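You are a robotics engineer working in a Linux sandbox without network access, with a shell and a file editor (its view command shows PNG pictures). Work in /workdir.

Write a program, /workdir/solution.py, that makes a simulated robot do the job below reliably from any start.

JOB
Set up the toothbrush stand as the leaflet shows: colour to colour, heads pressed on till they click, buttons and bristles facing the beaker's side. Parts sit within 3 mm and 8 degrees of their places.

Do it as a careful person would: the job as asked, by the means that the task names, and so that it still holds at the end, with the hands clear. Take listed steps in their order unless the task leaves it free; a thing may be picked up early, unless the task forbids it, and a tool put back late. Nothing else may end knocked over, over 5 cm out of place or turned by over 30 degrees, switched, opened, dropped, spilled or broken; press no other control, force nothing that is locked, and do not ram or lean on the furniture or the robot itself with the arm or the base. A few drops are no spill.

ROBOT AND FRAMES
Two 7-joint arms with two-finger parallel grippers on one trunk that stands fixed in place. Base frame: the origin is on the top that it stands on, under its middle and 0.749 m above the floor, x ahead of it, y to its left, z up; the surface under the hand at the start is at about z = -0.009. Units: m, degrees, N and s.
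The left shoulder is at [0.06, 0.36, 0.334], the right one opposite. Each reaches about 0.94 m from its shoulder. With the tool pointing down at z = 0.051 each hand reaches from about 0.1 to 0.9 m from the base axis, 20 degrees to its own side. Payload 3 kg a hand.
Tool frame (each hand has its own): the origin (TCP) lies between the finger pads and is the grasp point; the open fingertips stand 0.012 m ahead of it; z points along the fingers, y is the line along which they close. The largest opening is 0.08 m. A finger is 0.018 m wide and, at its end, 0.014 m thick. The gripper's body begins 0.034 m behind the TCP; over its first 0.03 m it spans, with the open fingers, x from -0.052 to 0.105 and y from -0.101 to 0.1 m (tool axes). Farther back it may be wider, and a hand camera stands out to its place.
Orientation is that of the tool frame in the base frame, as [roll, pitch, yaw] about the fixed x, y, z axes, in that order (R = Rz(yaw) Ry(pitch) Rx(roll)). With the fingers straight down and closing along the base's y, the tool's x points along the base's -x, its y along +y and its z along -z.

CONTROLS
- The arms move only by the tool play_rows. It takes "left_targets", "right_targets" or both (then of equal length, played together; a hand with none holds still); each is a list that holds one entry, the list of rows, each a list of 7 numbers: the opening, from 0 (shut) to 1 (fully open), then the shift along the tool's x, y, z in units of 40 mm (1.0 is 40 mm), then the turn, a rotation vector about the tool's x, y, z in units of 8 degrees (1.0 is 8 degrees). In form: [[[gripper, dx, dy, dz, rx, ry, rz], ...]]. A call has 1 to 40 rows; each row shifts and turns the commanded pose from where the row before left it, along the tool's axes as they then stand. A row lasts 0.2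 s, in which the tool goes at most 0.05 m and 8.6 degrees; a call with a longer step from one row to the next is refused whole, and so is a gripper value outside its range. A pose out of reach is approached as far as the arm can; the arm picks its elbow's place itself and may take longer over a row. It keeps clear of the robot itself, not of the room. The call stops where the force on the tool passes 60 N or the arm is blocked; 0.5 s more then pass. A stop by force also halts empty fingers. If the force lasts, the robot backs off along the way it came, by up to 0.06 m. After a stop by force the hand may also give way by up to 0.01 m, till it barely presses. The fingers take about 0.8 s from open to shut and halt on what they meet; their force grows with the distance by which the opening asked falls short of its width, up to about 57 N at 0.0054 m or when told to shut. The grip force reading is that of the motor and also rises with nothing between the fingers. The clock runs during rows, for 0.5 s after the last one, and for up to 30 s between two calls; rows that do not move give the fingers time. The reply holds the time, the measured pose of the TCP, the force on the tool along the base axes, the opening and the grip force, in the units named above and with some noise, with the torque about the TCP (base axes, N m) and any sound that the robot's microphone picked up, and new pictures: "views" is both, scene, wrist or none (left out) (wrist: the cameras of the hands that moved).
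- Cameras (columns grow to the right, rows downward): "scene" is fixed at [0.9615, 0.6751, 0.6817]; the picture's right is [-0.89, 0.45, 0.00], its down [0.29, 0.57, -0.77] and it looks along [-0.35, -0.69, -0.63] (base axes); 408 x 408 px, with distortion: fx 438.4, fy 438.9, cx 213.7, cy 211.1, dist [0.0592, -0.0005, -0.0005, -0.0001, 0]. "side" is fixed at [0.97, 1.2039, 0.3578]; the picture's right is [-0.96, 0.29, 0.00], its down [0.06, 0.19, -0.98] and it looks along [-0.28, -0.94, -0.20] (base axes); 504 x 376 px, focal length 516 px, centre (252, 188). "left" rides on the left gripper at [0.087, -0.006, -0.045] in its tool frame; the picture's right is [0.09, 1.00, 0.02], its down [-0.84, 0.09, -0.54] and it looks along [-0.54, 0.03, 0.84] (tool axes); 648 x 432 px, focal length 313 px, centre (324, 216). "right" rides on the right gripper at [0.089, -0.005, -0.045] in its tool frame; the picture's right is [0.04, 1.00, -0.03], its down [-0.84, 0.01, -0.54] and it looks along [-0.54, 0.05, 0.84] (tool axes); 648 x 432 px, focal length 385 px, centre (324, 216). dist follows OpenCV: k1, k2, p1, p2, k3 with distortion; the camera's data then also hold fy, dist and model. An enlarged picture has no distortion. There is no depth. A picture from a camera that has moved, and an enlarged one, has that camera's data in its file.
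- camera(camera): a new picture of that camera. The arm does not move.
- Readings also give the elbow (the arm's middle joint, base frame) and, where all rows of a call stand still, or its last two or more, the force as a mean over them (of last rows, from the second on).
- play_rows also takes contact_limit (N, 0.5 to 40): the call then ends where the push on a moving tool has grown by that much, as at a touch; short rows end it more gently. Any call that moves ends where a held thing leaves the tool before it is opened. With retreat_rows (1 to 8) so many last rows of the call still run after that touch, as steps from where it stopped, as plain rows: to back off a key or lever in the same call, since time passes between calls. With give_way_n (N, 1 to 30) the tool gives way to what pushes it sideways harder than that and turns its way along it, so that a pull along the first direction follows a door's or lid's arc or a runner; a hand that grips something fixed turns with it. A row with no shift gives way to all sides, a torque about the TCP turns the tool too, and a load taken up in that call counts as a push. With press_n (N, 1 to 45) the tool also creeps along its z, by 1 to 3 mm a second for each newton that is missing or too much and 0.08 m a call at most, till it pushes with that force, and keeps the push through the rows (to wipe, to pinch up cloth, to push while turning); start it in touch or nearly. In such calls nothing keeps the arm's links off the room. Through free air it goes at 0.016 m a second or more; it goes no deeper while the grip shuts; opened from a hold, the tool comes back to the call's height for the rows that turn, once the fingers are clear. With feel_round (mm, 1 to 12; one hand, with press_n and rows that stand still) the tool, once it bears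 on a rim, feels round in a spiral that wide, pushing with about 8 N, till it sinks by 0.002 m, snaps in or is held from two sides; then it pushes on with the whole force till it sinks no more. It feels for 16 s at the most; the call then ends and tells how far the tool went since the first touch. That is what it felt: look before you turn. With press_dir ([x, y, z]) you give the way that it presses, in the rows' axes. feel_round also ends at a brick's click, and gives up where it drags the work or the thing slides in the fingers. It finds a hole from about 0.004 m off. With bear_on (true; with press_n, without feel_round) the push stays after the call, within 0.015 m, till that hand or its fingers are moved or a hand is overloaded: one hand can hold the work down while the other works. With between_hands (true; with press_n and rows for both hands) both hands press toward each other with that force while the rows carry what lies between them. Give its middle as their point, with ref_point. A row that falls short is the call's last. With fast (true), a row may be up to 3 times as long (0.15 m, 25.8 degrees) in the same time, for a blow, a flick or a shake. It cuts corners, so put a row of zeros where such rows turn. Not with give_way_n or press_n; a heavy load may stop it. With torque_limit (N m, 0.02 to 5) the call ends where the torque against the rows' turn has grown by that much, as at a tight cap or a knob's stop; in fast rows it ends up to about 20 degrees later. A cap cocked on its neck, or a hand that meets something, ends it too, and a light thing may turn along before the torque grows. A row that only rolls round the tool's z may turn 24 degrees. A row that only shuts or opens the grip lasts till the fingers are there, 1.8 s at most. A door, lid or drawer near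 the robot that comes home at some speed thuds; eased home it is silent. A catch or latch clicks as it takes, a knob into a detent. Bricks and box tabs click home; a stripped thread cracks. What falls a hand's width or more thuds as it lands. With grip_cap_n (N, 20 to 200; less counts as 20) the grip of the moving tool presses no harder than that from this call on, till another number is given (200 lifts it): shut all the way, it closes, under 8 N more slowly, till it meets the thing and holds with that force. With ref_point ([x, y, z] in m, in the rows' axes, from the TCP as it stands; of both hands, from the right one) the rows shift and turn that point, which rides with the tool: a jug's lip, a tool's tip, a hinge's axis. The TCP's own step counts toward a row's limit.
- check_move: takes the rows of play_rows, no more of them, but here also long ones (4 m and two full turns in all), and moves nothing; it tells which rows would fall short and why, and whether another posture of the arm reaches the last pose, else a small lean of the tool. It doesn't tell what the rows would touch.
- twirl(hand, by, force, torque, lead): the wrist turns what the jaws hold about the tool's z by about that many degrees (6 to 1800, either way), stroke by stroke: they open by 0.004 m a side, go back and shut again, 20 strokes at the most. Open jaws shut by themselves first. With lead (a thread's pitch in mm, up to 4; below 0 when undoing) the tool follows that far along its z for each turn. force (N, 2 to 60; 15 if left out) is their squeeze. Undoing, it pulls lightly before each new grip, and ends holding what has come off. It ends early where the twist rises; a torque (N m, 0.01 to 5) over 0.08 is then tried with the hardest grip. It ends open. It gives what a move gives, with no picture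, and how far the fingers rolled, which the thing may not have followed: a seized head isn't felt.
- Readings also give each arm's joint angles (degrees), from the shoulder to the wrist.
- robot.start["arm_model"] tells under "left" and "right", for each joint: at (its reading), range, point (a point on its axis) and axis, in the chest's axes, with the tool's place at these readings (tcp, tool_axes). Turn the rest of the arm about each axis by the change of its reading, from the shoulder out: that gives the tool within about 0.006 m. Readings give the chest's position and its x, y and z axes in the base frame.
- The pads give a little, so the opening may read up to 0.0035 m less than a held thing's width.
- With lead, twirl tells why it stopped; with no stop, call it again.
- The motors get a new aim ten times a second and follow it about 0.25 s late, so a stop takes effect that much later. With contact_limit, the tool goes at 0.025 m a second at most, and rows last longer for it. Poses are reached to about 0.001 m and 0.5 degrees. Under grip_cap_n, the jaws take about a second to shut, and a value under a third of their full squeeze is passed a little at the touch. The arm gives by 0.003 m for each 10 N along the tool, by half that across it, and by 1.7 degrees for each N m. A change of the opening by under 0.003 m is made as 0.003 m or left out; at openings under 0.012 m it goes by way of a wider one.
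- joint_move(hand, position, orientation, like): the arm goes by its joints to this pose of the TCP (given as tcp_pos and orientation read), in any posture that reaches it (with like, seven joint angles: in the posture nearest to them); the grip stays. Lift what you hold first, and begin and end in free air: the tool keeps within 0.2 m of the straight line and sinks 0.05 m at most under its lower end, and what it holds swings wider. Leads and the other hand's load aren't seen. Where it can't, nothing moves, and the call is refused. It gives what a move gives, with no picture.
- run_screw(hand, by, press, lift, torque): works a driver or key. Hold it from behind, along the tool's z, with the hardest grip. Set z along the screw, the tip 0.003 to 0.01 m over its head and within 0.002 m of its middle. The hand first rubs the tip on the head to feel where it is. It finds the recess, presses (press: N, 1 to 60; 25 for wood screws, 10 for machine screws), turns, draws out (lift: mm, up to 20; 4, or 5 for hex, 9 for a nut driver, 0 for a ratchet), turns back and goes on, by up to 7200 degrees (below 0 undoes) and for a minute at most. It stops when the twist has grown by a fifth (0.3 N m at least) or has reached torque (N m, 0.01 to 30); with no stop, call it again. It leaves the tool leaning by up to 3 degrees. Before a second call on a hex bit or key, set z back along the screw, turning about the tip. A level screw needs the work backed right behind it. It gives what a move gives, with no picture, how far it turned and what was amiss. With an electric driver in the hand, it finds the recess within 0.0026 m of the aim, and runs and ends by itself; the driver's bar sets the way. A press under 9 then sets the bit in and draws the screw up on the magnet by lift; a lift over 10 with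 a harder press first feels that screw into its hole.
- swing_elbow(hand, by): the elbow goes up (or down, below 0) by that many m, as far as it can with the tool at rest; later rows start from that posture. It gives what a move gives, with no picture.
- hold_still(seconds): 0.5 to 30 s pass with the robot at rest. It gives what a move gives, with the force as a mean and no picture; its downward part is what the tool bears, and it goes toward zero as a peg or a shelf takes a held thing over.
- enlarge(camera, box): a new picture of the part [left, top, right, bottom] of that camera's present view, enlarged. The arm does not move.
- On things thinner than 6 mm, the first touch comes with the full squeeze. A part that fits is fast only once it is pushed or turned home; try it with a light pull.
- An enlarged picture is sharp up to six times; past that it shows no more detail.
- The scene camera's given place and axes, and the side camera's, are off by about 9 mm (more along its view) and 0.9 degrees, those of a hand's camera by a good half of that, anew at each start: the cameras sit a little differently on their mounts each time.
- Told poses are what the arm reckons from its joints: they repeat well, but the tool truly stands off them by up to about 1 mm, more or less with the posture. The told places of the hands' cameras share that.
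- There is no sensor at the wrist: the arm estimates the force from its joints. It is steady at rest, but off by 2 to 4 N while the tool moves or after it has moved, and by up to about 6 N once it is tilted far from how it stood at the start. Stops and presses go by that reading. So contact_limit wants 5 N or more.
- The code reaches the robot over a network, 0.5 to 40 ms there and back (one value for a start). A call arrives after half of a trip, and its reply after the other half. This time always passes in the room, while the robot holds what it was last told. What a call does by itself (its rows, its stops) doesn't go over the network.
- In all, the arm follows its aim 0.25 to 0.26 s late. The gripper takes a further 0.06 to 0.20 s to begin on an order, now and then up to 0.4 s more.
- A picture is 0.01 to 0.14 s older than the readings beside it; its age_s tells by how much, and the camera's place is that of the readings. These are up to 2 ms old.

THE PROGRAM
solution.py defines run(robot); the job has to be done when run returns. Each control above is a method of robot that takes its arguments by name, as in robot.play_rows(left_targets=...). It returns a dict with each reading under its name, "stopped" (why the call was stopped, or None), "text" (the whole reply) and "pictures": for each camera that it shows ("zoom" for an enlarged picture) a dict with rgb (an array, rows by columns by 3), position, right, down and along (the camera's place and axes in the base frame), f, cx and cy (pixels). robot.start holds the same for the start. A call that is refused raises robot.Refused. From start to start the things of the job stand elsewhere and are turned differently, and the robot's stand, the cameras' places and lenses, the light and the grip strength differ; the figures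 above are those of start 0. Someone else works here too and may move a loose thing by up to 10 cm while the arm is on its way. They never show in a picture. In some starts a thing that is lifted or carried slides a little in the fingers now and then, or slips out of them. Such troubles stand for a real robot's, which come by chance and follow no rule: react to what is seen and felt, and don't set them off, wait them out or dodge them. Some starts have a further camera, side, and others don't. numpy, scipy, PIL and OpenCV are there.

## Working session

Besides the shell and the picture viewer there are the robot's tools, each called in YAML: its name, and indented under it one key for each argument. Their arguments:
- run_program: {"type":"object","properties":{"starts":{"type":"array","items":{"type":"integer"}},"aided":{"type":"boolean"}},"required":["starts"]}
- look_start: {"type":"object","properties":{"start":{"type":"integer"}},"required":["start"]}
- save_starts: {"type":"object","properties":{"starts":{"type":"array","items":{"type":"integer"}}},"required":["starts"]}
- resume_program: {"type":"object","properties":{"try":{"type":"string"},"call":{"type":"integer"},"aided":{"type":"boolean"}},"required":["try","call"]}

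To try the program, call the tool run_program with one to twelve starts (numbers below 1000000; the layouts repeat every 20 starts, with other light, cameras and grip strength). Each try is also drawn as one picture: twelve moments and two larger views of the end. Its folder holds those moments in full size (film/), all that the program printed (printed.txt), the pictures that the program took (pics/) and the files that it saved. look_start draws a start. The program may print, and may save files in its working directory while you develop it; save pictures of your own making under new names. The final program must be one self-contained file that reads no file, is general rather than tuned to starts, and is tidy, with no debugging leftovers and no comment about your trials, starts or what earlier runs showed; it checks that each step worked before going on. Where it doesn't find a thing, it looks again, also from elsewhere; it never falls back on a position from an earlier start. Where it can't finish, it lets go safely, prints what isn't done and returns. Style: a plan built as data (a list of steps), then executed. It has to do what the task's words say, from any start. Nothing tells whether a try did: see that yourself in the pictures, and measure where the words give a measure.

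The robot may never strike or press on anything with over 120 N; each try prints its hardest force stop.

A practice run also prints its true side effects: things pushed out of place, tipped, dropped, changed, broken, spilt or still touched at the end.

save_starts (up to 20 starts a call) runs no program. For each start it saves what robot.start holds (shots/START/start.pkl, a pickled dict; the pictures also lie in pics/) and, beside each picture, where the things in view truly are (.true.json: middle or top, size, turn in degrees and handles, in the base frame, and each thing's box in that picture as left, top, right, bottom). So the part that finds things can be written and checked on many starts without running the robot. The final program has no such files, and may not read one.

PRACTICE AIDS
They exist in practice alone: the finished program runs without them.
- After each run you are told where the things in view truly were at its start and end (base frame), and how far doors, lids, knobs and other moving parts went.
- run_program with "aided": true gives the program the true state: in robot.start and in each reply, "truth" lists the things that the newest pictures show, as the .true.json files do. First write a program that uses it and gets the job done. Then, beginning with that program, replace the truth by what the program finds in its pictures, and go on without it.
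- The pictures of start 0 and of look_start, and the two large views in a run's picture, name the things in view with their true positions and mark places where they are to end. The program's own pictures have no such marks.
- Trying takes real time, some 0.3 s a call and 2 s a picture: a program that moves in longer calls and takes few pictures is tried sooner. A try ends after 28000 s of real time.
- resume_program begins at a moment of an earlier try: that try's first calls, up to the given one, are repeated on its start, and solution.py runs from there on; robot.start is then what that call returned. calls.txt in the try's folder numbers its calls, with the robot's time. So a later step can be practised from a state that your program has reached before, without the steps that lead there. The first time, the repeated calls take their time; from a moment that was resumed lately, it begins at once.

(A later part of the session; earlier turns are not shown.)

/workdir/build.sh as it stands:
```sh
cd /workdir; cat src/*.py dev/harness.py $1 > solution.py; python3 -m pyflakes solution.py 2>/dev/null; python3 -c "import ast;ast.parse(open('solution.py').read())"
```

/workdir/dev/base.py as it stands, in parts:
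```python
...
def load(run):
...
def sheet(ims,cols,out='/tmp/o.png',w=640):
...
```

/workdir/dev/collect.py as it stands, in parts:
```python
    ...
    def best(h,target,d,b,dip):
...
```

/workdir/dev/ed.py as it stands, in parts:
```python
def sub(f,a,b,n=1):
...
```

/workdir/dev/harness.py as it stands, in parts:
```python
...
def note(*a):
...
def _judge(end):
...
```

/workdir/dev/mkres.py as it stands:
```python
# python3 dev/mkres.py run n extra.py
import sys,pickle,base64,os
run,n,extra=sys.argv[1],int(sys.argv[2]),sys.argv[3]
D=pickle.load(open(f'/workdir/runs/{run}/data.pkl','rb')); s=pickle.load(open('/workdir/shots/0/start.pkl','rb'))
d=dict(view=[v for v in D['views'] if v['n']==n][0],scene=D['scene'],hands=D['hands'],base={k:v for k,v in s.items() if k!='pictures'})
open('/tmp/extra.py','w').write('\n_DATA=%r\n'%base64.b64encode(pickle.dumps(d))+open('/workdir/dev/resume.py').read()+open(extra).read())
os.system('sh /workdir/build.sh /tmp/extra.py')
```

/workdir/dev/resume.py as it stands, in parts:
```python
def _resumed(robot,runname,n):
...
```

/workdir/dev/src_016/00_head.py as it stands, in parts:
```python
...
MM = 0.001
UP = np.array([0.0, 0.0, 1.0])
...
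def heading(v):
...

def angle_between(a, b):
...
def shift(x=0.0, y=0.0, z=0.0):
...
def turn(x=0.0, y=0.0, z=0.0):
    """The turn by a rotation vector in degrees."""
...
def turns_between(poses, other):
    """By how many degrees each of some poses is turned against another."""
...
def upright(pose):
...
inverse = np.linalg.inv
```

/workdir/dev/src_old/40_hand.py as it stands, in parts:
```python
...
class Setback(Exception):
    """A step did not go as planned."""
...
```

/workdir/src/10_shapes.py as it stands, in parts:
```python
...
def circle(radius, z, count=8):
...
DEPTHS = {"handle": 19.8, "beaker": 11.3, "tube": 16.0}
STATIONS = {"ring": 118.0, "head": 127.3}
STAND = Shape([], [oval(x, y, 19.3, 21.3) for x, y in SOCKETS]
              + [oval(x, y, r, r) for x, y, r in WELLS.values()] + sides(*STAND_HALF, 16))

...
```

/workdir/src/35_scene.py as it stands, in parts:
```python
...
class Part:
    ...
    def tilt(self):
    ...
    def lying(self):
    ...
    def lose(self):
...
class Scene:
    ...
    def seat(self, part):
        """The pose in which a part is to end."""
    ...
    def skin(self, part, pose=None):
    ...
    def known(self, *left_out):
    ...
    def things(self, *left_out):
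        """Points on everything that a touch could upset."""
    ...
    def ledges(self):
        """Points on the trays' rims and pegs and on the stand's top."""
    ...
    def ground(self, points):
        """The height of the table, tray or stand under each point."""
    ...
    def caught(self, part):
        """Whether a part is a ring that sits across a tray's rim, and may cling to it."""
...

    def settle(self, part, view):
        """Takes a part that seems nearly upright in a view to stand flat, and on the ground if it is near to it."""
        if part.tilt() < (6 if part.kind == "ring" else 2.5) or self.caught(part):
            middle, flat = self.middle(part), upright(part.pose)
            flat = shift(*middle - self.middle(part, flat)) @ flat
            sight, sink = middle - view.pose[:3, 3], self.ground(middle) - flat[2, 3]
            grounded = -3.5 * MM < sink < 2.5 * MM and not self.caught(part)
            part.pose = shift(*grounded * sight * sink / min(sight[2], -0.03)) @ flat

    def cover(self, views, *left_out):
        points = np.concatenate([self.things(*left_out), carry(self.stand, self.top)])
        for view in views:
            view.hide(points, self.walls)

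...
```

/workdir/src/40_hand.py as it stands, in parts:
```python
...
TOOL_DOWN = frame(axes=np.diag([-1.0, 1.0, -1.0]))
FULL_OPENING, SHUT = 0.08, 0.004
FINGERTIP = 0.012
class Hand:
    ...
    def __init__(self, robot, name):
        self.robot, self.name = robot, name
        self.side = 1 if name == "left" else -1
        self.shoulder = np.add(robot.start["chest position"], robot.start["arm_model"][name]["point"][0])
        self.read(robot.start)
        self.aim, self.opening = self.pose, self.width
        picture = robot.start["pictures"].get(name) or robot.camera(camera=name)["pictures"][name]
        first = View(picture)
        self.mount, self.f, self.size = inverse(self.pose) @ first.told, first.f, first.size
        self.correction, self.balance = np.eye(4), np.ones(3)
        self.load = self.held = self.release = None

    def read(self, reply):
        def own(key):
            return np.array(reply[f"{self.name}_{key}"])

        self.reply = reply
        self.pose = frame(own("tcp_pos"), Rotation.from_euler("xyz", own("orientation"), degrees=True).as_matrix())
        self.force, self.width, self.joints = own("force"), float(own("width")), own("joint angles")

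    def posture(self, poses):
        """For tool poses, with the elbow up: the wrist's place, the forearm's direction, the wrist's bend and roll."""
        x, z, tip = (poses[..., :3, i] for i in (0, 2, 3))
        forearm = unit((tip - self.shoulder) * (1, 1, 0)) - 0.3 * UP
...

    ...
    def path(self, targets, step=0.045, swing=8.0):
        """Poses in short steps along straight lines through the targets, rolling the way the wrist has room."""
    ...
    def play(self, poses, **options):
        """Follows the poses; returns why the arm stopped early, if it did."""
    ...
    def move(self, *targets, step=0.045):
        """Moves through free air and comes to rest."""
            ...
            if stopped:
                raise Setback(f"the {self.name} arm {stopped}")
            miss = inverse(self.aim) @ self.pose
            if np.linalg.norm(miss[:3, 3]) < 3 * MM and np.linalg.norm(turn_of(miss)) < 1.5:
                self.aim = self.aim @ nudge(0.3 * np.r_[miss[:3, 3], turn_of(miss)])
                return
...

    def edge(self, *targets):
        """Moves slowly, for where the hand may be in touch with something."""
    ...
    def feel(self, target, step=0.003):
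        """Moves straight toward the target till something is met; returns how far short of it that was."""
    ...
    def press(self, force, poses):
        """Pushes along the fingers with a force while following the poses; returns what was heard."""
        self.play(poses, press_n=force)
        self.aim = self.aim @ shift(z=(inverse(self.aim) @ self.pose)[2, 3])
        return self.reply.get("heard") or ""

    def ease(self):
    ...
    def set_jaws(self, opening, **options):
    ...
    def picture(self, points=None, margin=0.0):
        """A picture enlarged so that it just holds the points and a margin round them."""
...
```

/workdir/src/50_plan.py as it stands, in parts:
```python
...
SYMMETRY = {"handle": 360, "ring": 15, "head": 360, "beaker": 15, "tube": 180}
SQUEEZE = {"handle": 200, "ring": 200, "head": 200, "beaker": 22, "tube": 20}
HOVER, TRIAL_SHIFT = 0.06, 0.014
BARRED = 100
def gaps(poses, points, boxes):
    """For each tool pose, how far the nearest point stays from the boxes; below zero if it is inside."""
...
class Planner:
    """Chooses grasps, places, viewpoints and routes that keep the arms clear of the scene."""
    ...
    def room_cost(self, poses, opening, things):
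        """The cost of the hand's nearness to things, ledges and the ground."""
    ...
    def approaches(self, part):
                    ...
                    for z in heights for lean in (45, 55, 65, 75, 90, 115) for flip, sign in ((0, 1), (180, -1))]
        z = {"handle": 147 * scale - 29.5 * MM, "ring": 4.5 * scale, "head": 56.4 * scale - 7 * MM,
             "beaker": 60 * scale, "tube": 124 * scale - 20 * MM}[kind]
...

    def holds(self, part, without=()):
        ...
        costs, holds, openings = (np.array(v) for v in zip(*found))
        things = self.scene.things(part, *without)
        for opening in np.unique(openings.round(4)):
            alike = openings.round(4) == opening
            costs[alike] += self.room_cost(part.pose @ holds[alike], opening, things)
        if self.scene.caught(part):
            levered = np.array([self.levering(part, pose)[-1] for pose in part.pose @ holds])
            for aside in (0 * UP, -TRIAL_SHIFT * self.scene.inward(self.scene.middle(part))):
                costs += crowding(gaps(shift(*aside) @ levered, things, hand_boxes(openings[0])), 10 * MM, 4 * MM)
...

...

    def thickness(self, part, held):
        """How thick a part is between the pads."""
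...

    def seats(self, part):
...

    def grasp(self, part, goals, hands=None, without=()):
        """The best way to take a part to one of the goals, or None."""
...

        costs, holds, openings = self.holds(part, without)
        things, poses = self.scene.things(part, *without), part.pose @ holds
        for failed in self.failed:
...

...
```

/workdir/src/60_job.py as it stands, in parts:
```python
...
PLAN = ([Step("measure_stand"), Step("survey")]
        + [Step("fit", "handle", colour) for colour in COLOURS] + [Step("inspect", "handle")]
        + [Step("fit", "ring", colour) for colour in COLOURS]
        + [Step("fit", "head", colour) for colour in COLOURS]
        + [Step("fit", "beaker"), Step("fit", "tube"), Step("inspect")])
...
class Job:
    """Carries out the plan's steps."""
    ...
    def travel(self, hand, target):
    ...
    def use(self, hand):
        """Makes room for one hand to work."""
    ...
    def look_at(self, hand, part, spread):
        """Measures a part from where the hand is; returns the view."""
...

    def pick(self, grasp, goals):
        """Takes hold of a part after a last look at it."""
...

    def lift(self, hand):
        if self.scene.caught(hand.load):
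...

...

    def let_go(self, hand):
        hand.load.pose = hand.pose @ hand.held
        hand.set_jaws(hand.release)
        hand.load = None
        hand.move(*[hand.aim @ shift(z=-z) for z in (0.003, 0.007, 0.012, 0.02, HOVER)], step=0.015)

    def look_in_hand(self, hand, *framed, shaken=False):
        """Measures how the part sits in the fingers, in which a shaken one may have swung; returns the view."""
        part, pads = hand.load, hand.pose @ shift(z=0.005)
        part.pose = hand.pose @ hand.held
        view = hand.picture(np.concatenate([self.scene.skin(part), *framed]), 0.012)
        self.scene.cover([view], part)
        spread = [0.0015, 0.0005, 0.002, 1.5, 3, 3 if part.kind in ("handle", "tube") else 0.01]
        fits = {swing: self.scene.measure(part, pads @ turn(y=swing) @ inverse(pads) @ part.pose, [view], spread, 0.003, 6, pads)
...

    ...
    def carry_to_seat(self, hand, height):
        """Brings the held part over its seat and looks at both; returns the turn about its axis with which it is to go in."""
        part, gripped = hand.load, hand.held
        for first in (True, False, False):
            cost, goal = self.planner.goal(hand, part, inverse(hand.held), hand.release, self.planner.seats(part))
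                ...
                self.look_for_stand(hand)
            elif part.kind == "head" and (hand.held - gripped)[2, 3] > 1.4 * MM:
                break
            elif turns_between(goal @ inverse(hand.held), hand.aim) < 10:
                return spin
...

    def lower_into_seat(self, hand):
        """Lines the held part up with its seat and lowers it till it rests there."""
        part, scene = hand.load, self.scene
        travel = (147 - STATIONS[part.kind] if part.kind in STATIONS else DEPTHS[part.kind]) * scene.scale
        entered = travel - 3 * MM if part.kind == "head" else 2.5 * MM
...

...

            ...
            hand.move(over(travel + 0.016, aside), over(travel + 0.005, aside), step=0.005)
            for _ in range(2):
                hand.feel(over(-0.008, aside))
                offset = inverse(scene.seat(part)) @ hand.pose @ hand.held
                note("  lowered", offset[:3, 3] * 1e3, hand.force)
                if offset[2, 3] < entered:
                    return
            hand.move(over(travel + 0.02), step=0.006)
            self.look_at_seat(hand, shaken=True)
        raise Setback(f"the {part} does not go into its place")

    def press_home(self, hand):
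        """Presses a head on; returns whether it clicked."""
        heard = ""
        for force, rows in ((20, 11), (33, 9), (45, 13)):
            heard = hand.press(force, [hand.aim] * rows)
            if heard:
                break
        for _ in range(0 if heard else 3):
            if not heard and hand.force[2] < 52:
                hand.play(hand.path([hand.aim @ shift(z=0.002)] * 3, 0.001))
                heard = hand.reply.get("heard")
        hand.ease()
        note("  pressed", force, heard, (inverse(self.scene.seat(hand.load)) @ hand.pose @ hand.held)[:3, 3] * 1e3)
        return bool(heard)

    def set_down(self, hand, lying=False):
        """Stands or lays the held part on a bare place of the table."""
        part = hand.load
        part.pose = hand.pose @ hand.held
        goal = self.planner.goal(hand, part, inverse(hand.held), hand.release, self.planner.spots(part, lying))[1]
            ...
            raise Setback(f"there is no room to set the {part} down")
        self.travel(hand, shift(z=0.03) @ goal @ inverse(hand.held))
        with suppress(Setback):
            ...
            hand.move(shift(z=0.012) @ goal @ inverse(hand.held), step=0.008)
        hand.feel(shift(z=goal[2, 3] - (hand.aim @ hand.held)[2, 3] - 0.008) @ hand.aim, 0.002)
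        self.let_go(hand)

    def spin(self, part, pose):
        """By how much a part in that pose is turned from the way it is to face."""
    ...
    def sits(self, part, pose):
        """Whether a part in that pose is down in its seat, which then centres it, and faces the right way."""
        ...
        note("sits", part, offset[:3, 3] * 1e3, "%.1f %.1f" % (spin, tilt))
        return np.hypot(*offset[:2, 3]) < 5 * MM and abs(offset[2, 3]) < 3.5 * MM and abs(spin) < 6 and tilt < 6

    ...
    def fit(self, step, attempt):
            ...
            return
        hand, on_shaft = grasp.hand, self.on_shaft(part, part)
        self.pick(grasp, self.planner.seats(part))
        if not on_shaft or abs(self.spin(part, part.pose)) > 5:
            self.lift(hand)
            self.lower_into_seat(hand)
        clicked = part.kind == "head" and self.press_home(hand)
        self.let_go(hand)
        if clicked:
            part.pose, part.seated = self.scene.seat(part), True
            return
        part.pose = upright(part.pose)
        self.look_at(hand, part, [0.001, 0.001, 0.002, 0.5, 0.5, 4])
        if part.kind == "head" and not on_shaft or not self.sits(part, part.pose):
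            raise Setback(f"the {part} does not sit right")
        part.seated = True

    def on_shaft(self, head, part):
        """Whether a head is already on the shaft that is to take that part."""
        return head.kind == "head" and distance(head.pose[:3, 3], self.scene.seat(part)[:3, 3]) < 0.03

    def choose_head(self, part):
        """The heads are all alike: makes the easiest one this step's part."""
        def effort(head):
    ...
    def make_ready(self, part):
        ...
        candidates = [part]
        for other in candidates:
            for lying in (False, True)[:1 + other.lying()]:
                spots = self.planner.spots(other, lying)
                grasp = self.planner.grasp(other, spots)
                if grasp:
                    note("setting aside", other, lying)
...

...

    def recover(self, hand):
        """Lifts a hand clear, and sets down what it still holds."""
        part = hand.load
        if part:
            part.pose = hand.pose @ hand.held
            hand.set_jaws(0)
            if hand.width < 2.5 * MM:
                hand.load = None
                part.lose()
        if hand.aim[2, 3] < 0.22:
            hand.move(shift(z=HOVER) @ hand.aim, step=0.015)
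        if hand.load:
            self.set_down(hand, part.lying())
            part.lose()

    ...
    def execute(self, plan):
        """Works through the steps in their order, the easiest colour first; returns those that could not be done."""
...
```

View /tmp/o.png

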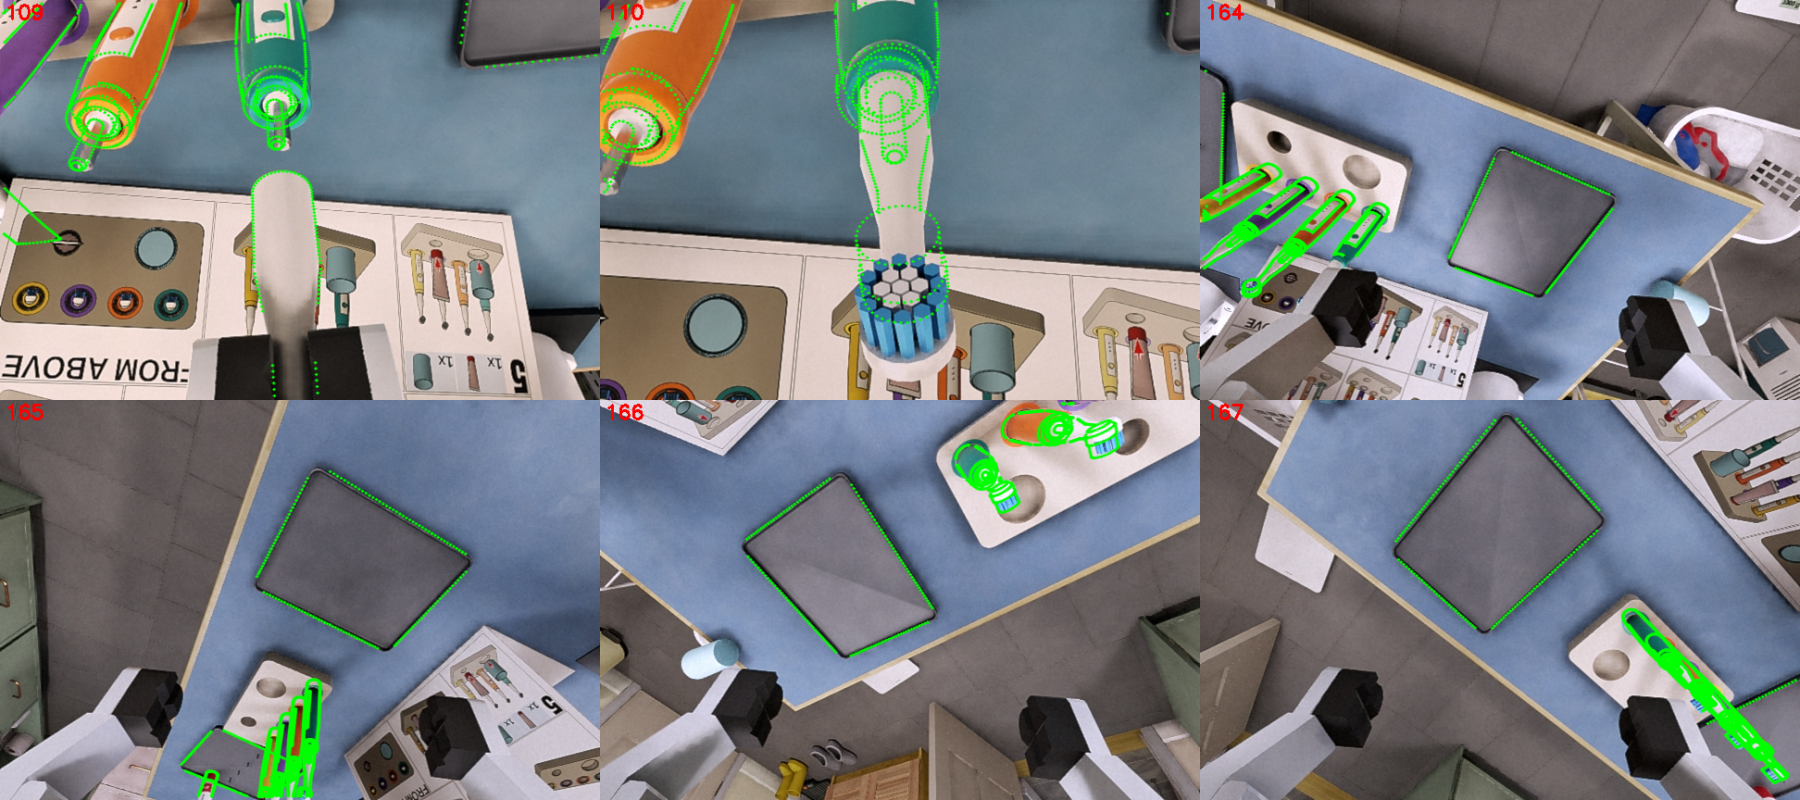

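```bash
cd /workdir && cp -r src dev/src_026 && cat dev/resume.py && python3 - <<'E'
exec(open('/workdir/dev/ed.py').read())
# hand
sub('40_hand.py','''        self.read(robot.start)
''','''        self.clicked = False
        self.read(robot.start)
''')
sub('40_hand.py','''        self.force, self.width, self.joints = own("force"), float(own("width")), own("joint angles")
''','''        self.force, self.width, self.joints = own("force"), float(own("width")), own("joint angles")
        self.clicked |= any(sound in (reply.get("heard") or "") for sound in ("snap", "click"))
''')
sub('40_hand.py','''                raise Setback(f"the {self.name} arm {stopped}")
''','''                raise Setback(f"the {self.name} arm {stopped}")
            if self.load and self.empty():
                raise Setback(f"the {self.load} has slipped out")
''')
sub('40_hand.py','''    def posture(self, poses):''','''    def empty(self):
        return self.width < 2.5 * MM

    def posture(self, poses):''')
sub('40_hand.py','''while following the poses; returns what was heard."""''','''while following the poses."""''')
sub('40_hand.py','''        return self.reply.get("heard") or ""
''','')
# scene
between('35_scene.py','    def settle(','    def cover(','''    def settle(self, part, view):
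        """Takes a part that seems nearly upright in a view to stand flat, and to rest on the ground if it is near to it."""
        middle, flat = self.middle(part), upright(part.pose)
        if part.tilt() < (6 if part.kind == "ring" else 2.5) or self.caught(part):
            part.pose = shift(*middle - self.middle(part, flat)) @ flat
        sight, rise = middle - view.pose[:3, 3], self.ground(middle) - self.skin(part)[:, 2].min()
        if -3.5 * MM < rise < 8 * MM if part.lying() else -3.5 * MM < rise < 2.5 * MM and part.tilt() < 1 and not self.caught(part):
            part.pose = shift(*sight * rise / min(sight[2], -0.03)) @ part.pose

''')
# plan
sub('50_plan.py','''            costs[alike] += self.room_cost(part.pose @ holds[alike], opening, things)
''','''            costs[alike] += self.room_cost(part.pose @ holds[alike], opening, things)
            between = np.array([[(-9 * MM, -opening / 2, 0), (9 * MM, opening / 2, FINGERTIP)]])
            costs[alike] += BARRED * (gaps(part.pose @ holds[alike], pinched, between) < 0)
''')
sub('50_plan.py','''        things = self.scene.things(part, *without)
        for opening''','''        things = self.scene.things(part, *without)
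        pinched = things if self.scene.caught(part) else np.r_[things, self.scene.ledges()]
        for opening''')
sub('50_plan.py','''    def thickness(self''','''    def cornered(self, part):
        """Whether a part is a ring beside which a tray's rims leave no room for the fingers."""
        return part.kind == "ring" and part.tilt() < 10 and self.holds(part, self.scene.known())[0].min() >= BARRED

    def rakes(self, ring, without=()):
        """As holds, for ways to set a corner of a fingertip in a ring's hole."""
        hole = shift(z=ring.shape.height * self.scene.scale - RAKE_DEPTH)
        holds = np.array([hole @ turn(z=a) @ TOOL_DOWN @ turn(24 * side, 35) @ shift(9 * MM, -54 * MM * side, -FINGERTIP)
                          for a in range(0, 360, 15) for side in (-1, 1)])
        costs = self.room_cost(ring.pose @ holds, FULL_OPENING, self.scene.things(ring, *without))
        return costs, holds, np.full(len(holds), FULL_OPENING)

    def open_ground(self, ring):
        """The pose near a ring in which it has most room, as a list of one."""
        tree = cKDTree(np.r_[self.scene.things(ring), self.scene.ledges()][:, :2])
        way = max(circle(0.025, 0, 24), key=lambda way: tree.query(ring.pose[:2, 3] + np.outer((0.3, 0.6, 1), way[:2]))[0].sum())
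        return (shift(*way) @ ring.pose)[None]

    def thickness(self''')
sub('50_plan.py','HOVER, TRIAL_SHIFT = 0.06, 0.014','HOVER, TRIAL_SHIFT, RAKE_DEPTH = 0.06, 0.014, 0.004')
sub('50_plan.py','''    def grasp(self, part, goals, hands=None, without=()):''','''    def grasp(self, part, goals, hands=None, without=(), raking=False):''')
sub('50_plan.py','''        costs, holds, openings = self.holds(part, without)
''','''        costs, holds, openings = (self.rakes if raking else self.holds)(part, without)
''')
E
cat > dev/x_rake.py <<'E'

def run(robot):
    r,j=_resumed(robot,0,0)
    ring=j.parts['ring','orange']
    note('cornered',j.planner.cornered(ring))
    goal=j.planner.open_ground(ring); way=goal[0,:3,3]-ring.pose[:3,3]
    g=j.planner.grasp(ring,goal,raking=True); hand=g.hand; note(g.cost,hand.name,way*1e3)
    j.use(hand); hand.opening=FULL_OPENING
    j.travel(hand,shift(z=HOVER)@ring.pose@g.hold)
    j.scene.settle(ring,j.look_at(hand,ring,[.002,.002,.001,4,4,.01]))
    pose=ring.pose@g.hold
    hand.move(shift(z=.012)@pose,step=.008)
    for z in (4,2,1,0,-1,-2,-3,-4,-5):
        hand.edge(*[shift(z=z*MM)@pose]*3); note(z,(hand.pose[:3,3]-pose[:3,3])*1e3,hand.force)
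        if z==4: f0=hand.force
        if z in(4,0,-2): hand.picture(j.scene.skin(ring),.012)
        if hand.force[2]-f0[2]>3: break
    hand.picture(j.scene.skin(ring),.012)
    hand.edge(shift(z=.001)@hand.aim)
    hand.edge(shift(*way)@hand.aim); note(hand.force); hand.picture(j.scene.skin(ring)+way,.03)
    hand.move(shift(z=HOVER)@hand.aim,step=.008)
    ring.pose=shift(*way)@ring.pose
    j.look_at(hand,ring,[.004,.004,.001,1,1,.01])
E
python3 dev/mkres.py 026_start123 66 dev/x_rake.py; grep -n "p66\]" runs/026_start123/log.txt | head -5
```

```text
def _resumed(robot,runname,n):
    import os
    r=_Robot(robot); _R.append(r)
    D=pickle.loads(__import__('base64').b64decode(_DATA))
    base=dict(D['base']); base.update({k:v for k,v in robot.start.items() if k!='pictures'}); base['pictures']={}
    r.start=base; j=Job(r); r.start.update({k:v for k,v in D['base'].items() if 'joint' in k})
    v=D['view']; S=Scene.__new__(Scene); vars(S).update(D['scene']); S.parts=j.parts
    for k,(p,s,h) in v['parts'].items(): S.parts[k].pose,S.parts[k].seated,S.parts[k].hue=p,s,h
    S.stand,S.trays=v['stand'],v['trays']; j.scene=S
    for h,d in zip(j.hands,D['hands']): h.mount,h.shoulder,h.correction,h.balance=d['mount'],d['shoulder'],d['correction'],d['balance']
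    j.planner=Planner(S,j.hands,j.reaches); j.finished|=set(PLAN[:2])
    if all(p.seated for p in j.parts.values() if p.kind=='handle'): j.finished.add(Step('inspect','handle'))
    return r,j
190:[271 p66] look ring (yellow) 0.99 1.05 [-0.1  0.1 -0. ] [ 0.   0.4 -0.1]
191:[271 p66] sits ring (yellow) [ 0.3  0.5 -0.2] 0.0 0.4
192:[271 p66] STEP fit ring orange 0 390.8 304.3
193:[271 p66] sits ring (orange) [ 199.5  366.2 -123.7] 0.0 0.0
194:[271 p66] SETBACK there is no way to take the ring (orange)
```

resume_program:
  try: "026_start123"
  call: 271
  aided: true

```text
start 123: the program crashed; ended at 409 s after 17 calls; force stops 0; side effects: brush ring orange is still touched; picture: runs/027_start123/film.png
truly, at the start (base frame, m): toothbrush stand middle [0.517, -0.116, 0.005], turned 120.0 degrees; toothbrush handle middle [0.564, -0.448, 0.069], turned 144.0 degrees; marker ring middle [0.45, 0.299, -0.004], turned 51.0 degrees; toothbrush handle middle [0.531, -0.353, 0.069], turned 150.0 degrees; marker ring middle [0.417, 0.246, 0.0], turned 40.0 degrees; toothbrush handle middle [0.496, -0.461, 0.069], turned 143.0 degrees; marker ring middle [0.578, 0.304, -0.004], turned -89.0 degrees; toothbrush handle middle [0.475, -0.347, 0.069], turned 44.0 degrees; marker ring middle [0.648, 0.175, 0.0], turned -43.0 degrees; rinsing beaker middle [0.643, -0.359, 0.033], turned -151.0 degrees; travel toothpaste middle [0.568, 0.096, 0.058], turned 27.0 degrees; brush head middle [0.516, 0.097, 0.031], turned 80.0 degrees; brush head middle [0.496, 0.118, 0.031], turned 136.0 degrees; brush head middle [0.495, 0.17, 0.031], turned 76.0 degrees; brush head middle [0.507, 0.225, 0.031], turned 67.0 degrees; brush head tray middle [0.522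, 0.153, 0.0], turned 83.0 degrees
truly, at the end (base frame, m): toothbrush stand middle [0.452, -0.124, 0.005], turned 120.0 degrees; toothbrush handle middle [0.462, -0.221, 0.074], turned 119.0 degrees; marker ring middle [0.463, -0.221, 0.123], turned 12.0 degrees; toothbrush handle middle [0.432, -0.17, 0.074], turned 121.0 degrees; marker ring middle [0.429, 0.225, 0.0], turned 42.0 degrees; toothbrush handle middle [0.402, -0.12, 0.074], turned 121.0 degrees; marker ring middle [0.403, -0.12, 0.123], turned -131.0 degrees; toothbrush handle middle [0.373, -0.07, 0.074], turned 119.0 degrees; marker ring middle [0.373, -0.069, 0.123], turned -72.0 degrees; rinsing beaker middle [0.643, -0.359, 0.033], turned -151.0 degrees; travel toothpaste middle [0.568, 0.096, 0.058], turned 27.0 degrees; brush head middle [0.516, 0.097, 0.031], turned 80.0 degrees; brush head middle [0.496, 0.118, 0.031], turned 136.0 degrees; brush head middle [0.495, 0.17, 0.031], turned 76.0 degrees; brush head middle [0.507, 0.225, 0.031], turned 67.0 degrees; brush head tray middle [0.522, 0.153, 0.0], turned 83.0 degrees
Traceback (most recent call last):
  File "solution.py", line 2082, in run
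    hand.edge(shift(*way)@hand.aim); note(hand.force); hand.picture(j.scene.skin(ring)+way,.03)
                                     ~~~~^^^^^^^^^^^^
  File "solution.py", line 1967, in note
    if a and a[0] in('STEP','SETBACK','look','pick') or str(a[0]).startswith('in hand'): _compare(a[0])
             ^^^^^^^^^^^^^^^^^^^^^^^^^^^^^^^^^^^^^^^
ValueError: The truth value of an array with more than one element is ambiguous. Use a.any() or a.all()
```

```bash
cd /workdir && sed -i "s/if a and a\[0\] in('STEP'/if a and str(a[0]) in('STEP'/" dev/harness.py && cat runs/027_start123/log.txt | cut -c1-150; python3 - <<'E'
exec(open('/workdir/dev/base.py').read())
fs=sorted(glob.glob('runs/027_start123/pics/*zoom.png')); print(len(fs))
sheet([cv2.imread(f) for f in fs[-4:]],2,w=500)
E
```

```text
[2 p2] cornered True
[4 p2] 0.21595853521901875 left [ 12.5 -21.7   0. ]
[7 p3] look ring (orange) 0.99 1.35 [-1.7  0.6  0.7] [-0.4 -0.9  0. ]
[9 p3] 4 [0.1 0.7 4.6] [ 1.  -0.3 -1.1]
[11 p4] 2 [0.1 0.7 3. ] [-0.3 -0.9 -0.7]
[12 p4] 1 [0.3 0.7 2. ] [ 0.2 -0.4  0. ]
[13 p4] 0 [0.7 0.8 0.8] [-0.7 -1.1  3.8]
[17 p6] [-0.8  2.5  1.1]
5
```

View /tmp/o.png

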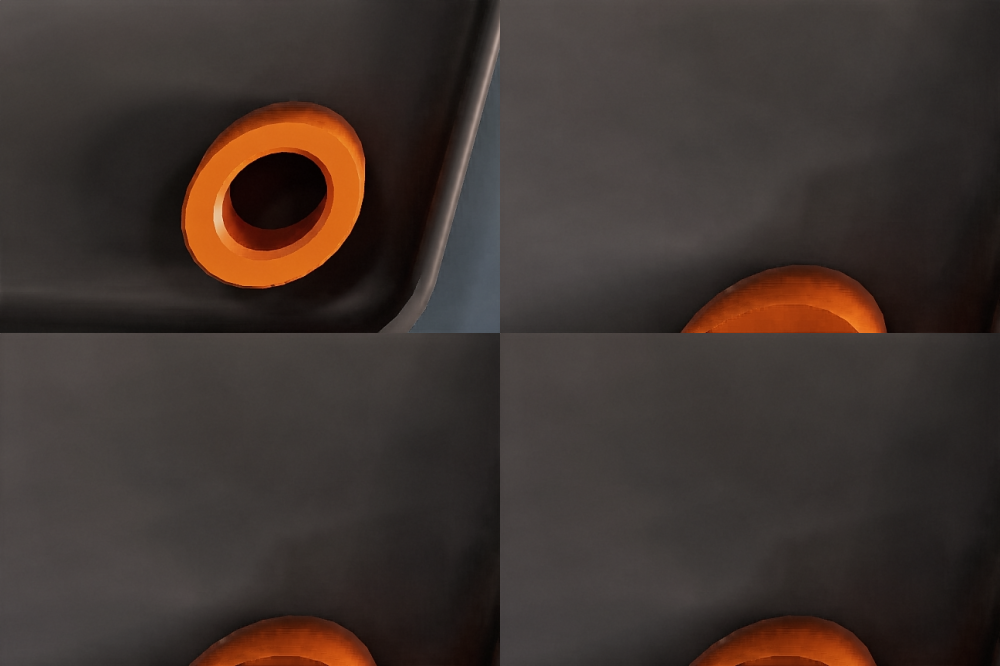

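```bash
cd /workdir && python3 - <<'E'
exec(open('/workdir/dev/ed.py').read())
f='60_job.py'
between(f,'    def pick(self, grasp, goals):','    def lift(self','''    def approach(self, grasp, goals, raking=False):
        """Brings the hand close to a part after a last look at it; returns the grasp that then seems best."""
        hand, part = grasp.hand, grasp.part
        self.use(hand)
        lean = 4 if part.tilt() > 3 or part.kind == "ring" else 0.5
        for _ in range(3):
            hand.opening, self.attempted = grasp.opening, part.pose @ grasp.hold
            self.travel(hand, self.attempted @ shift(z=-HOVER))
            view = self.look_at(hand, part, [0.002, 0.002, 0.001, lean, lean, 6 if SYMMETRY[part.kind] > 90 else 0.01])
            self.scene.settle(part, view)
            grasp = self.planner.grasp(part, goals, [hand], raking=raking)
            if not grasp:
                raise Setback(f"there is no room to take the {part}")
            hand.opening, pose = grasp.opening, part.pose @ grasp.hold
            if turns_between(pose, hand.aim) < 10:
                break
        else:
            self.travel(hand, pose @ shift(z=-HOVER))
        note("pick", part, hand.name, "%.1f" % grasp.cost, pose[:3, 3] * 1e3, "lean %.0f" % angle_between(-pose[:3, 2], UP), "turn %.0f" % heading(grasp.hold[:3, 0]), "open %.1f" % (grasp.opening * 1e3))
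        hand.move(pose @ shift(z=-HOVER), pose @ shift(z=-0.045), step=0.008)
        return grasp

    def pick(self, grasp, goals):
        """Takes hold of a part."""
        _, hand, part, hold, opening = self.approach(grasp, goals)
        pose, caught = part.pose @ hold, self.scene.caught(part)
        short = hand.feel(pose, 0.005)
        if short > 2.5 * MM and hand.feel(pose) > 2.5 * MM:
            hand.move(pose @ shift(z=-HOVER), step=0.015)
            part.lose()
            raise Setback(f"something is in the way of the {part}")
        if caught:
            hand.feel(shift(z=-0.012) @ pose, 0.002)
        elif short:
            hand.move(hand.aim @ shift(z=-MM))
        stopped = hand.set_jaws(0, grip_cap_n=SQUEEZE[part.kind])
        hand.load, hand.held, hand.release, hand.clicked = part, inverse(hand.pose) @ part.pose, opening, False
        hand.held = shift(y=-(hand.held @ hold)[1, 3]) @ hand.held
        excess = hand.width - self.planner.thickness(part, inverse(hold))
        note("gripped %.1f of %.1f" % (hand.width * 1e3, (hand.width - excess) * 1e3), "%.1f" % (short * 1e3), stopped or "")
        if stopped or not -4.8 < excess / MM < (0.4 if part.kind == "ring" and not caught else 2.2):
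            self.let_go(hand)
            part.lose()
            raise Setback(f"the fingers do not hold the {part} alone")

    def rake(self, ring):
        """Draws a ring into the open with the corner of a fingertip."""
        goals = self.planner.open_ground(ring)
        grasp = self.planner.grasp(ring, goals, raking=True)
        if not grasp:
            ring.lose()
            raise Setback(f"there is no way to reach the {ring}")
        _, hand, _, hold, _ = self.approach(grasp, goals, raking=True)
        hand.move(shift(z=0.012) @ ring.pose @ hold, shift(z=0.006) @ ring.pose @ hold, step=0.006)
        hand.feel(shift(z=-0.003) @ ring.pose @ hold, 0.001)
        way = shift(*goals[0, :2, 3] - ring.pose[:2, 3])
        hand.edge(shift(z=0.5 * MM) @ hand.aim, way @ shift(z=0.5 * MM) @ hand.aim)
        hand.move(hand.aim, shift(z=0.012) @ hand.aim, hand.aim @ shift(z=-HOVER), step=0.006)
        ring.pose = way @ ring.pose
        self.scene.settle(ring, self.look_at(hand, ring, [0.003, 0.003, 0.001, 2, 2, 0.01]))

''')
between(f,'    def let_go(self','    def look_in_hand','''    def let_go(self, hand):
        hand.load.pose, hand.load = hand.pose @ hand.held, None
        hand.set_jaws(hand.release)
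        hand.move(*[hand.aim @ shift(z=-z) for z in (0.003, 0.007, 0.012, 0.02, HOVER)], step=0.015)

    def unhook(self, hand):
        """Slides the loosened fingers down a head's neck, so that its brush does not hang on one of them."""
        pose = hand.pose @ hand.held
        hand.set_jaws(0.0125)
        hand.edge(*[shift(z=-0.003) @ hand.aim] * 2)
        hand.held = inverse(hand.pose) @ pose

''')
between(f,'''        part, gripped = hand.load, hand.held
''','''        for first in''','''        part = hand.load
''')
sub(f,'''            elif part.kind == "head" and (hand.held - gripped)[2, 3] > 1.4 * MM:
                break
''','')
between(f,'    def press_home(','    def set_down(','''    def press_home(self, hand):
        """Presses a head on, harder and harder till it clicks."""
        for force, rows in ((20, 11), (33, 9), (45, 13)):
            if not hand.clicked:
                hand.press(force, [hand.aim] * rows)
        for _ in range(3):
            sunk = (hand.pose @ hand.held - self.scene.seat(hand.load))[2, 3] < -3 * MM
            if not hand.clicked and not sunk and hand.force[2] < 52:
                hand.play(hand.path([hand.aim @ shift(z=0.002)] * 3, 0.001))
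        note("  pressed", hand.force[2], hand.clicked, (inverse(self.scene.seat(hand.load)) @ hand.pose @ hand.held)[:3, 3] * 1e3)
        hand.ease()

''')
sub(f,'''        hand.feel(shift(z=goal[2, 3] - (hand.aim @ hand.held)[2, 3] - 0.008) @ hand.aim, 0.002)
        self.let_go(hand)
''','''        for _ in range(2):
            hand.feel(shift(z=goal[2, 3] - (hand.aim @ hand.held)[2, 3] - 0.008) @ hand.aim, 0.002)
            if (hand.pose @ hand.held - goal)[2, 3] < 1.5 * MM:
                break
        if self.hangs(hand):
            self.unhook(hand)
        self.let_go(hand)
''')
sub(f,'''    def unhook(self''','''    def hangs(self, hand):
        """Whether the hand holds a head that has slid till its brush lies on the fingers, which may have twisted it."""
        return hand.load.kind == "head" and inverse(hand.held)[2, 3] > NECK_TOP * self.scene.scale - 5.6 * MM

    def unhook(self''')
sub('10_shapes.py','''STATIONS = {"ring": 118.0, "head": 127.3}
''','''STATIONS = {"ring": 118.0, "head": 127.3}
SHAFT_TOP, NECK_TOP = 147.0, 56.4
''')
sub('50_plan.py','"handle": 147 * scale - 29.5 * MM, "ring": 4.5 * scale, "head": 56.4 * scale','"handle": SHAFT_TOP * scale - 29.5 * MM, "ring": 4.5 * scale, "head": NECK_TOP * scale')
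sub(f,'(147 - STATIONS','(SHAFT_TOP - STATIONS')
between(f,'''        hand, on_shaft = grasp.hand''','''    def on_shaft(''','''        hand, on_shaft = grasp.hand, self.on_shaft(part, part)
        self.pick(grasp, self.planner.seats(part))
        if on_shaft:
            hand.edge(part.pose @ turn(z=-self.spin(part, part.pose)) @ inverse(part.pose) @ hand.aim)
        else:
            self.lift(hand)
            self.lower_into_seat(hand)
        if self.hangs(hand) and not on_shaft:
            self.unhook(hand)
        elif part.kind == "head":
            self.press_home(hand)
        self.let_go(hand)
        if part.kind == "head" and hand.clicked:
            part.pose, part.seated = self.scene.seat(part), True
            return
        part.pose = upright(part.pose)
        self.look_at(hand, part, [0.001, 0.001, 0.004 if part.kind == "head" else 0.002, 0.5, 0.5, 4])
        if part.kind == "head" and not on_shaft or not self.sits(part, part.pose):
            raise Setback(f"the {part} is not home yet")
        part.seated = True

''')
sub(f,'''        return np.hypot(*offset[:2, 3]) < 5 * MM and abs(offset[2, 3]) < 3.5 * MM and''','''        return np.hypot(*offset[:2, 3]) < 8 * MM and -6 < offset[2, 3] / MM < 3.5 and''')
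sub(f,'''        for other in candidates:
''','''        for other in candidates:
            if self.planner.cornered(other):
                self.rake(other)
                return
''')
between(f,'    def recover(self','        if hand.aim[2, 3] < 0.22','''    def recover(self, hand):
        """Lifts a hand clear, and sets down what it still holds."""
        part = hand.load
        if part:
            part.pose = hand.pose @ hand.held
            hand.set_jaws(0)
            slid = [shift(z=z) @ hand.held for z in np.arange(0, 0.05, 0.002)]
            fitting = [held for held in slid if abs(self.planner.thickness(part, held) - MM - hand.width) < 3.5 * MM]
            hand.held = (fitting + slid)[0]
            if hand.empty():
                hand.load = None
                part.lose()
''')
between(f,'''        self.travel(hand, shift(z=0.03) @ goal @ inverse(hand.held))''','''        for _ in range(2):
            hand.feel(shift(z=goal''','''        self.travel(hand, shift(z=0.04) @ goal @ inverse(hand.held))
        with suppress(Setback):
            self.look_in_hand(hand, shaken=True)
            hand.move(shift(z=0.035) @ goal @ inverse(hand.held), step=0.008)
''')
sub(f,'''- 0.008) @ hand.aim, 0.002)
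            if''','''- 0.008) @ hand.aim, 0.0025)
            if''')
E
sed -n '/def set_down/,/def spin/p' src/60_job.py; grep -n "hand.held\b.*inverse\|heard" src/*.py | grep heard; grep -n "pick head\|STEP fit head" runs/026_start126/log.txt | head -4
```

```text
    def set_down(self, hand, lying=False):
        """Stands or lays the held part on a bare place of the table."""
        part = hand.load
        part.pose = hand.pose @ hand.held
        goal = self.planner.goal(hand, part, inverse(hand.held), hand.release, self.planner.spots(part, lying))[1]
        if goal is None:
            raise Setback(f"there is no room to set the {part} down")
        self.travel(hand, shift(z=0.04) @ goal @ inverse(hand.held))
        with suppress(Setback):
            self.look_in_hand(hand, shaken=True)
            hand.move(shift(z=0.035) @ goal @ inverse(hand.held), step=0.008)
        for _ in range(2):
            hand.feel(shift(z=goal[2, 3] - (hand.aim @ hand.held)[2, 3] - 0.008) @ hand.aim, 0.0025)
            if (hand.pose @ hand.held - goal)[2, 3] < 1.5 * MM:
                break
        if self.hangs(hand):
            self.unhook(hand)
        self.let_go(hand)

    def spin(self, part, pose):
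src/40_hand.py:33:        self.clicked |= any(sound in (reply.get("heard") or "") for sound in ("snap", "click"))
179:[288 p68] STEP fit head teal 0 423.8 319.5
181:[304 p69] pick head (teal) left 0.7 [542.4 140.1  45.6] lean 0 turn 60 open 32.5
188:[317 p70] STEP fit head orange 0 452.8 319.5
190:[327 p71] pick head (orange) left 0.7 [540.6 188.9  45.6] lean 0 turn 180 open 21.1
```

```bash
cd /workdir && cat > dev/x_twist.py <<'E'

def run(robot):
    r,j=_resumed(robot,0,0)
    tw=[10,-8,0,15]; _lift=Job.lift; _app=Planner.approaches
    def app(self,part):
        a=_app(self,part)
        return [(c,z+.0022*(part.kind=='head' and part.pose[2,3]<.05),t,x,l) for c,z,t,x,l in a]
    Planner.approaches=app
    def lift(self,hand):
        _lift(self,hand); hand.held=hand.held@turn(z=tw.pop(0) if tw else 0)
    Job.lift=lift
    note(j.execute([s for s in PLAN if s.kind=='head']))
    _judge([robot.camera(camera=cam)['truth'] for cam in('scene','left')])
E
python3 dev/mkres.py 026_start126 69 dev/x_twist.py
```

```text
(no output)
```

resume_program:
  try: "026_start126"
  call: 288
  aided: true

```text
start 126: the program ran to its end; ended at 600 s after 145 calls; force stops 0; side effects: none; picture: runs/028_start126/film.png
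truly, at the start (base frame, m): toothbrush stand middle [0.511, -0.038, 0.005], turned 88.0 degrees; toothbrush handle middle [0.527, -0.311, 0.071], turned 101.0 degrees; marker ring middle [0.516, 0.245, -0.001], turned 1.0 degrees; toothbrush handle middle [0.5, -0.393, 0.071], turned 6.0 degrees; marker ring middle [0.621, 0.332, -0.005], turned -146.0 degrees; toothbrush handle middle [0.455, -0.272, 0.071], turned -139.0 degrees; marker ring middle [0.72, 0.273, -0.005], turned -108.0 degrees; toothbrush handle middle [0.425, -0.383, 0.071], turned -148.0 degrees; marker ring middle [0.454, 0.188, -0.001], turned 97.0 degrees; rinsing beaker middle [0.595, -0.408, 0.033], turned -174.0 degrees; travel toothpaste middle [0.458, 0.351, 0.055], turned 101.0 degrees; brush head middle [0.544, 0.142, 0.03], turned 101.0 degrees; brush head middle [0.541, 0.19, 0.03], turned 114.0 degrees; brush head middle [0.574, 0.21, 0.03], turned 64.0 degrees; brush head middle [0.57, 0.261, 0.03], turned 108.0 degrees; brush head tray middle [0.563, 0.206, -0.002], turned 86.0 degrees
truly, at the end (base frame, m): toothbrush stand middle [0.454, -0.046, 0.005], turned 88.0 degrees; toothbrush handle middle [0.408, -0.135, 0.075], turned 87.0 degrees; marker ring middle [0.408, -0.134, 0.126], turned -43.0 degrees; toothbrush handle middle [0.411, -0.074, 0.075], turned 77.0 degrees; marker ring middle [0.411, -0.074, 0.126], turned 160.0 degrees; toothbrush handle middle [0.414, -0.014, 0.075], turned 88.0 degrees; marker ring middle [0.414, -0.014, 0.126], turned -173.0 degrees; toothbrush handle middle [0.416, 0.046, 0.075], turned 88.0 degrees; marker ring middle [0.416, 0.046, 0.126], turned 75.0 degrees; rinsing beaker middle [0.595, -0.408, 0.033], turned -174.0 degrees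; travel toothpaste middle [0.458, 0.351, 0.055], turned 101.0 degrees; brush head middle [0.409, -0.135, 0.167], turned 88.0 degrees; brush head middle [0.413, -0.074, 0.167], turned 88.0 degrees; brush head middle [0.418, 0.046, 0.167], turned 81.0 degrees; brush head middle [0.415, -0.014, 0.167], turned 91.0 degrees; leaflet middle [0.226, -0.057, 0.123], turned 95.0 degrees
Setback: the head (teal) is not home yet.
Setback: the head (orange) is not home yet.
```

```bash
cd /workdir && sed 's/  */ /g' runs/028_start126/log.txt | grep -v "STEP\| handle 0" | cut -c1-130 | head -90
```

```text
[15 p3] look head (teal) 0.87 1.17 [-0.3 0.5 1. ] [-0.1 -0.1 0. ]
[16 p3] pick head (teal) left 0.7 [542.3 140.4 47.8] lean 0 turn 30 open 29.2
[19 p3] gripped 6.5 of 7.8 0.0 
[23 p4] in hand 0.76 [ 0.4 -0.3 -1. ] [-0.3 1.4 -0. ] w 6.5
[25 p4] stopped stopped in row 10 (left hand): the force on the tool changed by as much as was asked; the commanded pose now lies 
[25 p4] lowered [ 0.3 -0.2 5.2] [-0.3 0.1 -0.8]
[30 p5] look head (teal) 0.88 0.59 [-0. 0.5 -0.4] [-0.4 -0.4 0.1]
[30 p5] SETBACK the head (teal) is not home yet
[42 p6] look head (teal) 0.82 0.66 [-0. -0.2 0.3] [-0. 0.2 0.1]
[43 p6] pick head (teal) right 0.0 [ 408.6 -134.6 188.6] lean 0 turn 180 open 21.1
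[46 p6] gripped 6.9 of 8.1 0.0 
[48 p6] heard snap
[48 p6] pressed 19.8 True [ 2.1 1.9 -1. ]
[64 p7] TRUTH moved brush head [0.41, -0.134, 0.173] 88.0 -> [0.41, -0.135, 0.167] 88.0 0
[64 p7] look head (orange) 0.84 0.61 [0.3 0.1 0.1] [-0.2 0.1 0.6]
[65 p7] pick head (orange) left 0.7 [540.4 189.2 47.8] lean 0 turn -165 open 25.1
[68 p7] gripped 6.5 of 7.6 0.0 
[72 p8] TRUTH in hand [1. 0.7 0.7] yaw 10 tilt 0
[72 p8] in hand 0.84 [ 0.9 -0.1 -0.5] [ 0.5 -0.4 -0. ] w 6.5
[74 p8] lowered [-0.1 -1. 5.2] [-0.4 -0.1 -1.1]
[79 p9] look head (orange) 0.83 0.56 [-0.4 0.9 -0.6] [-0.6 -0.2 10.2]
[79 p9] SETBACK the head (orange) is not home yet
[90 p10] look head (orange) 0.79 0.58 [-0.3 0.5 -0.4] [ 0.1 -0. -0.1]
[91 p10] pick head (orange) right 0.0 [410.7 -74.5 187.2] lean 0 turn 180 open 21.1
[94 p10] gripped 6.9 of 8.1 0.0 
[96 p10] heard snap
[96 p10] pressed 20.7 True [ 0.9 2.2 -0.1]
[108 p11] TRUTH moved brush head [0.413, -0.073, 0.171] 98.0 -> [0.413, -0.074, 0.167] 88.0 0
[108 p11] look head (purple) 0.87 0.79 [ 0.3 -0.4 0.6] [-0.1 -0.1 -0.1]
[109 p11] pick head (purple) left 0.7 [569.7 260.4 47.8] lean 0 turn -150 open 29.2
[112 p11] gripped 6.7 of 7.8 0.0 
[116 p12] in hand 0.88 [ 0.6 0.3 -0.9] [ 1.8 -0.6 0. ] w 6.7
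[118 p12] lowered [ 0.7 -0.8 5.5] [-0.9 -0.7 -1.9]
[119 p12] heard snap
[119 p12] pressed 20.3 True [ 1.5 -1.7 0.6]
[129 p13] look head (yellow) 0.86 1.25 [-0.3 0.1 0.4] [ 0. -0.2 0.5]
[130 p13] pick head (yellow) left 0.7 [573. 210.1 47.8] lean 0 turn 30 open 29.2
[133 p13] gripped 6.5 of 7.8 0.0 
[137 p14] TRUTH in hand [ 0.6 -0.3 -0.2] yaw -8 tilt 1
[137 p14] in hand 0.75 [ 1.2 -0.1 -1.6] [-0.5 0.8 -0. ] w 6.5
[139 p14] lowered [ 0.5 -0.4 5.7] [ 0.1 0.3 -0.5]
[140 p14] heard snap
[140 p14] pressed 19.8 True [ 1.4 -1.8 -0.1]
[143 p14] []
[143 p14] JUDGE [339.4 13. ] ['handle (orange) [-0.4 0.6 0.2] y11 t0', 'head (yellow) [0.8 0.3 0. ] y7 t1', 'beaker [ 112. -300.7 
```

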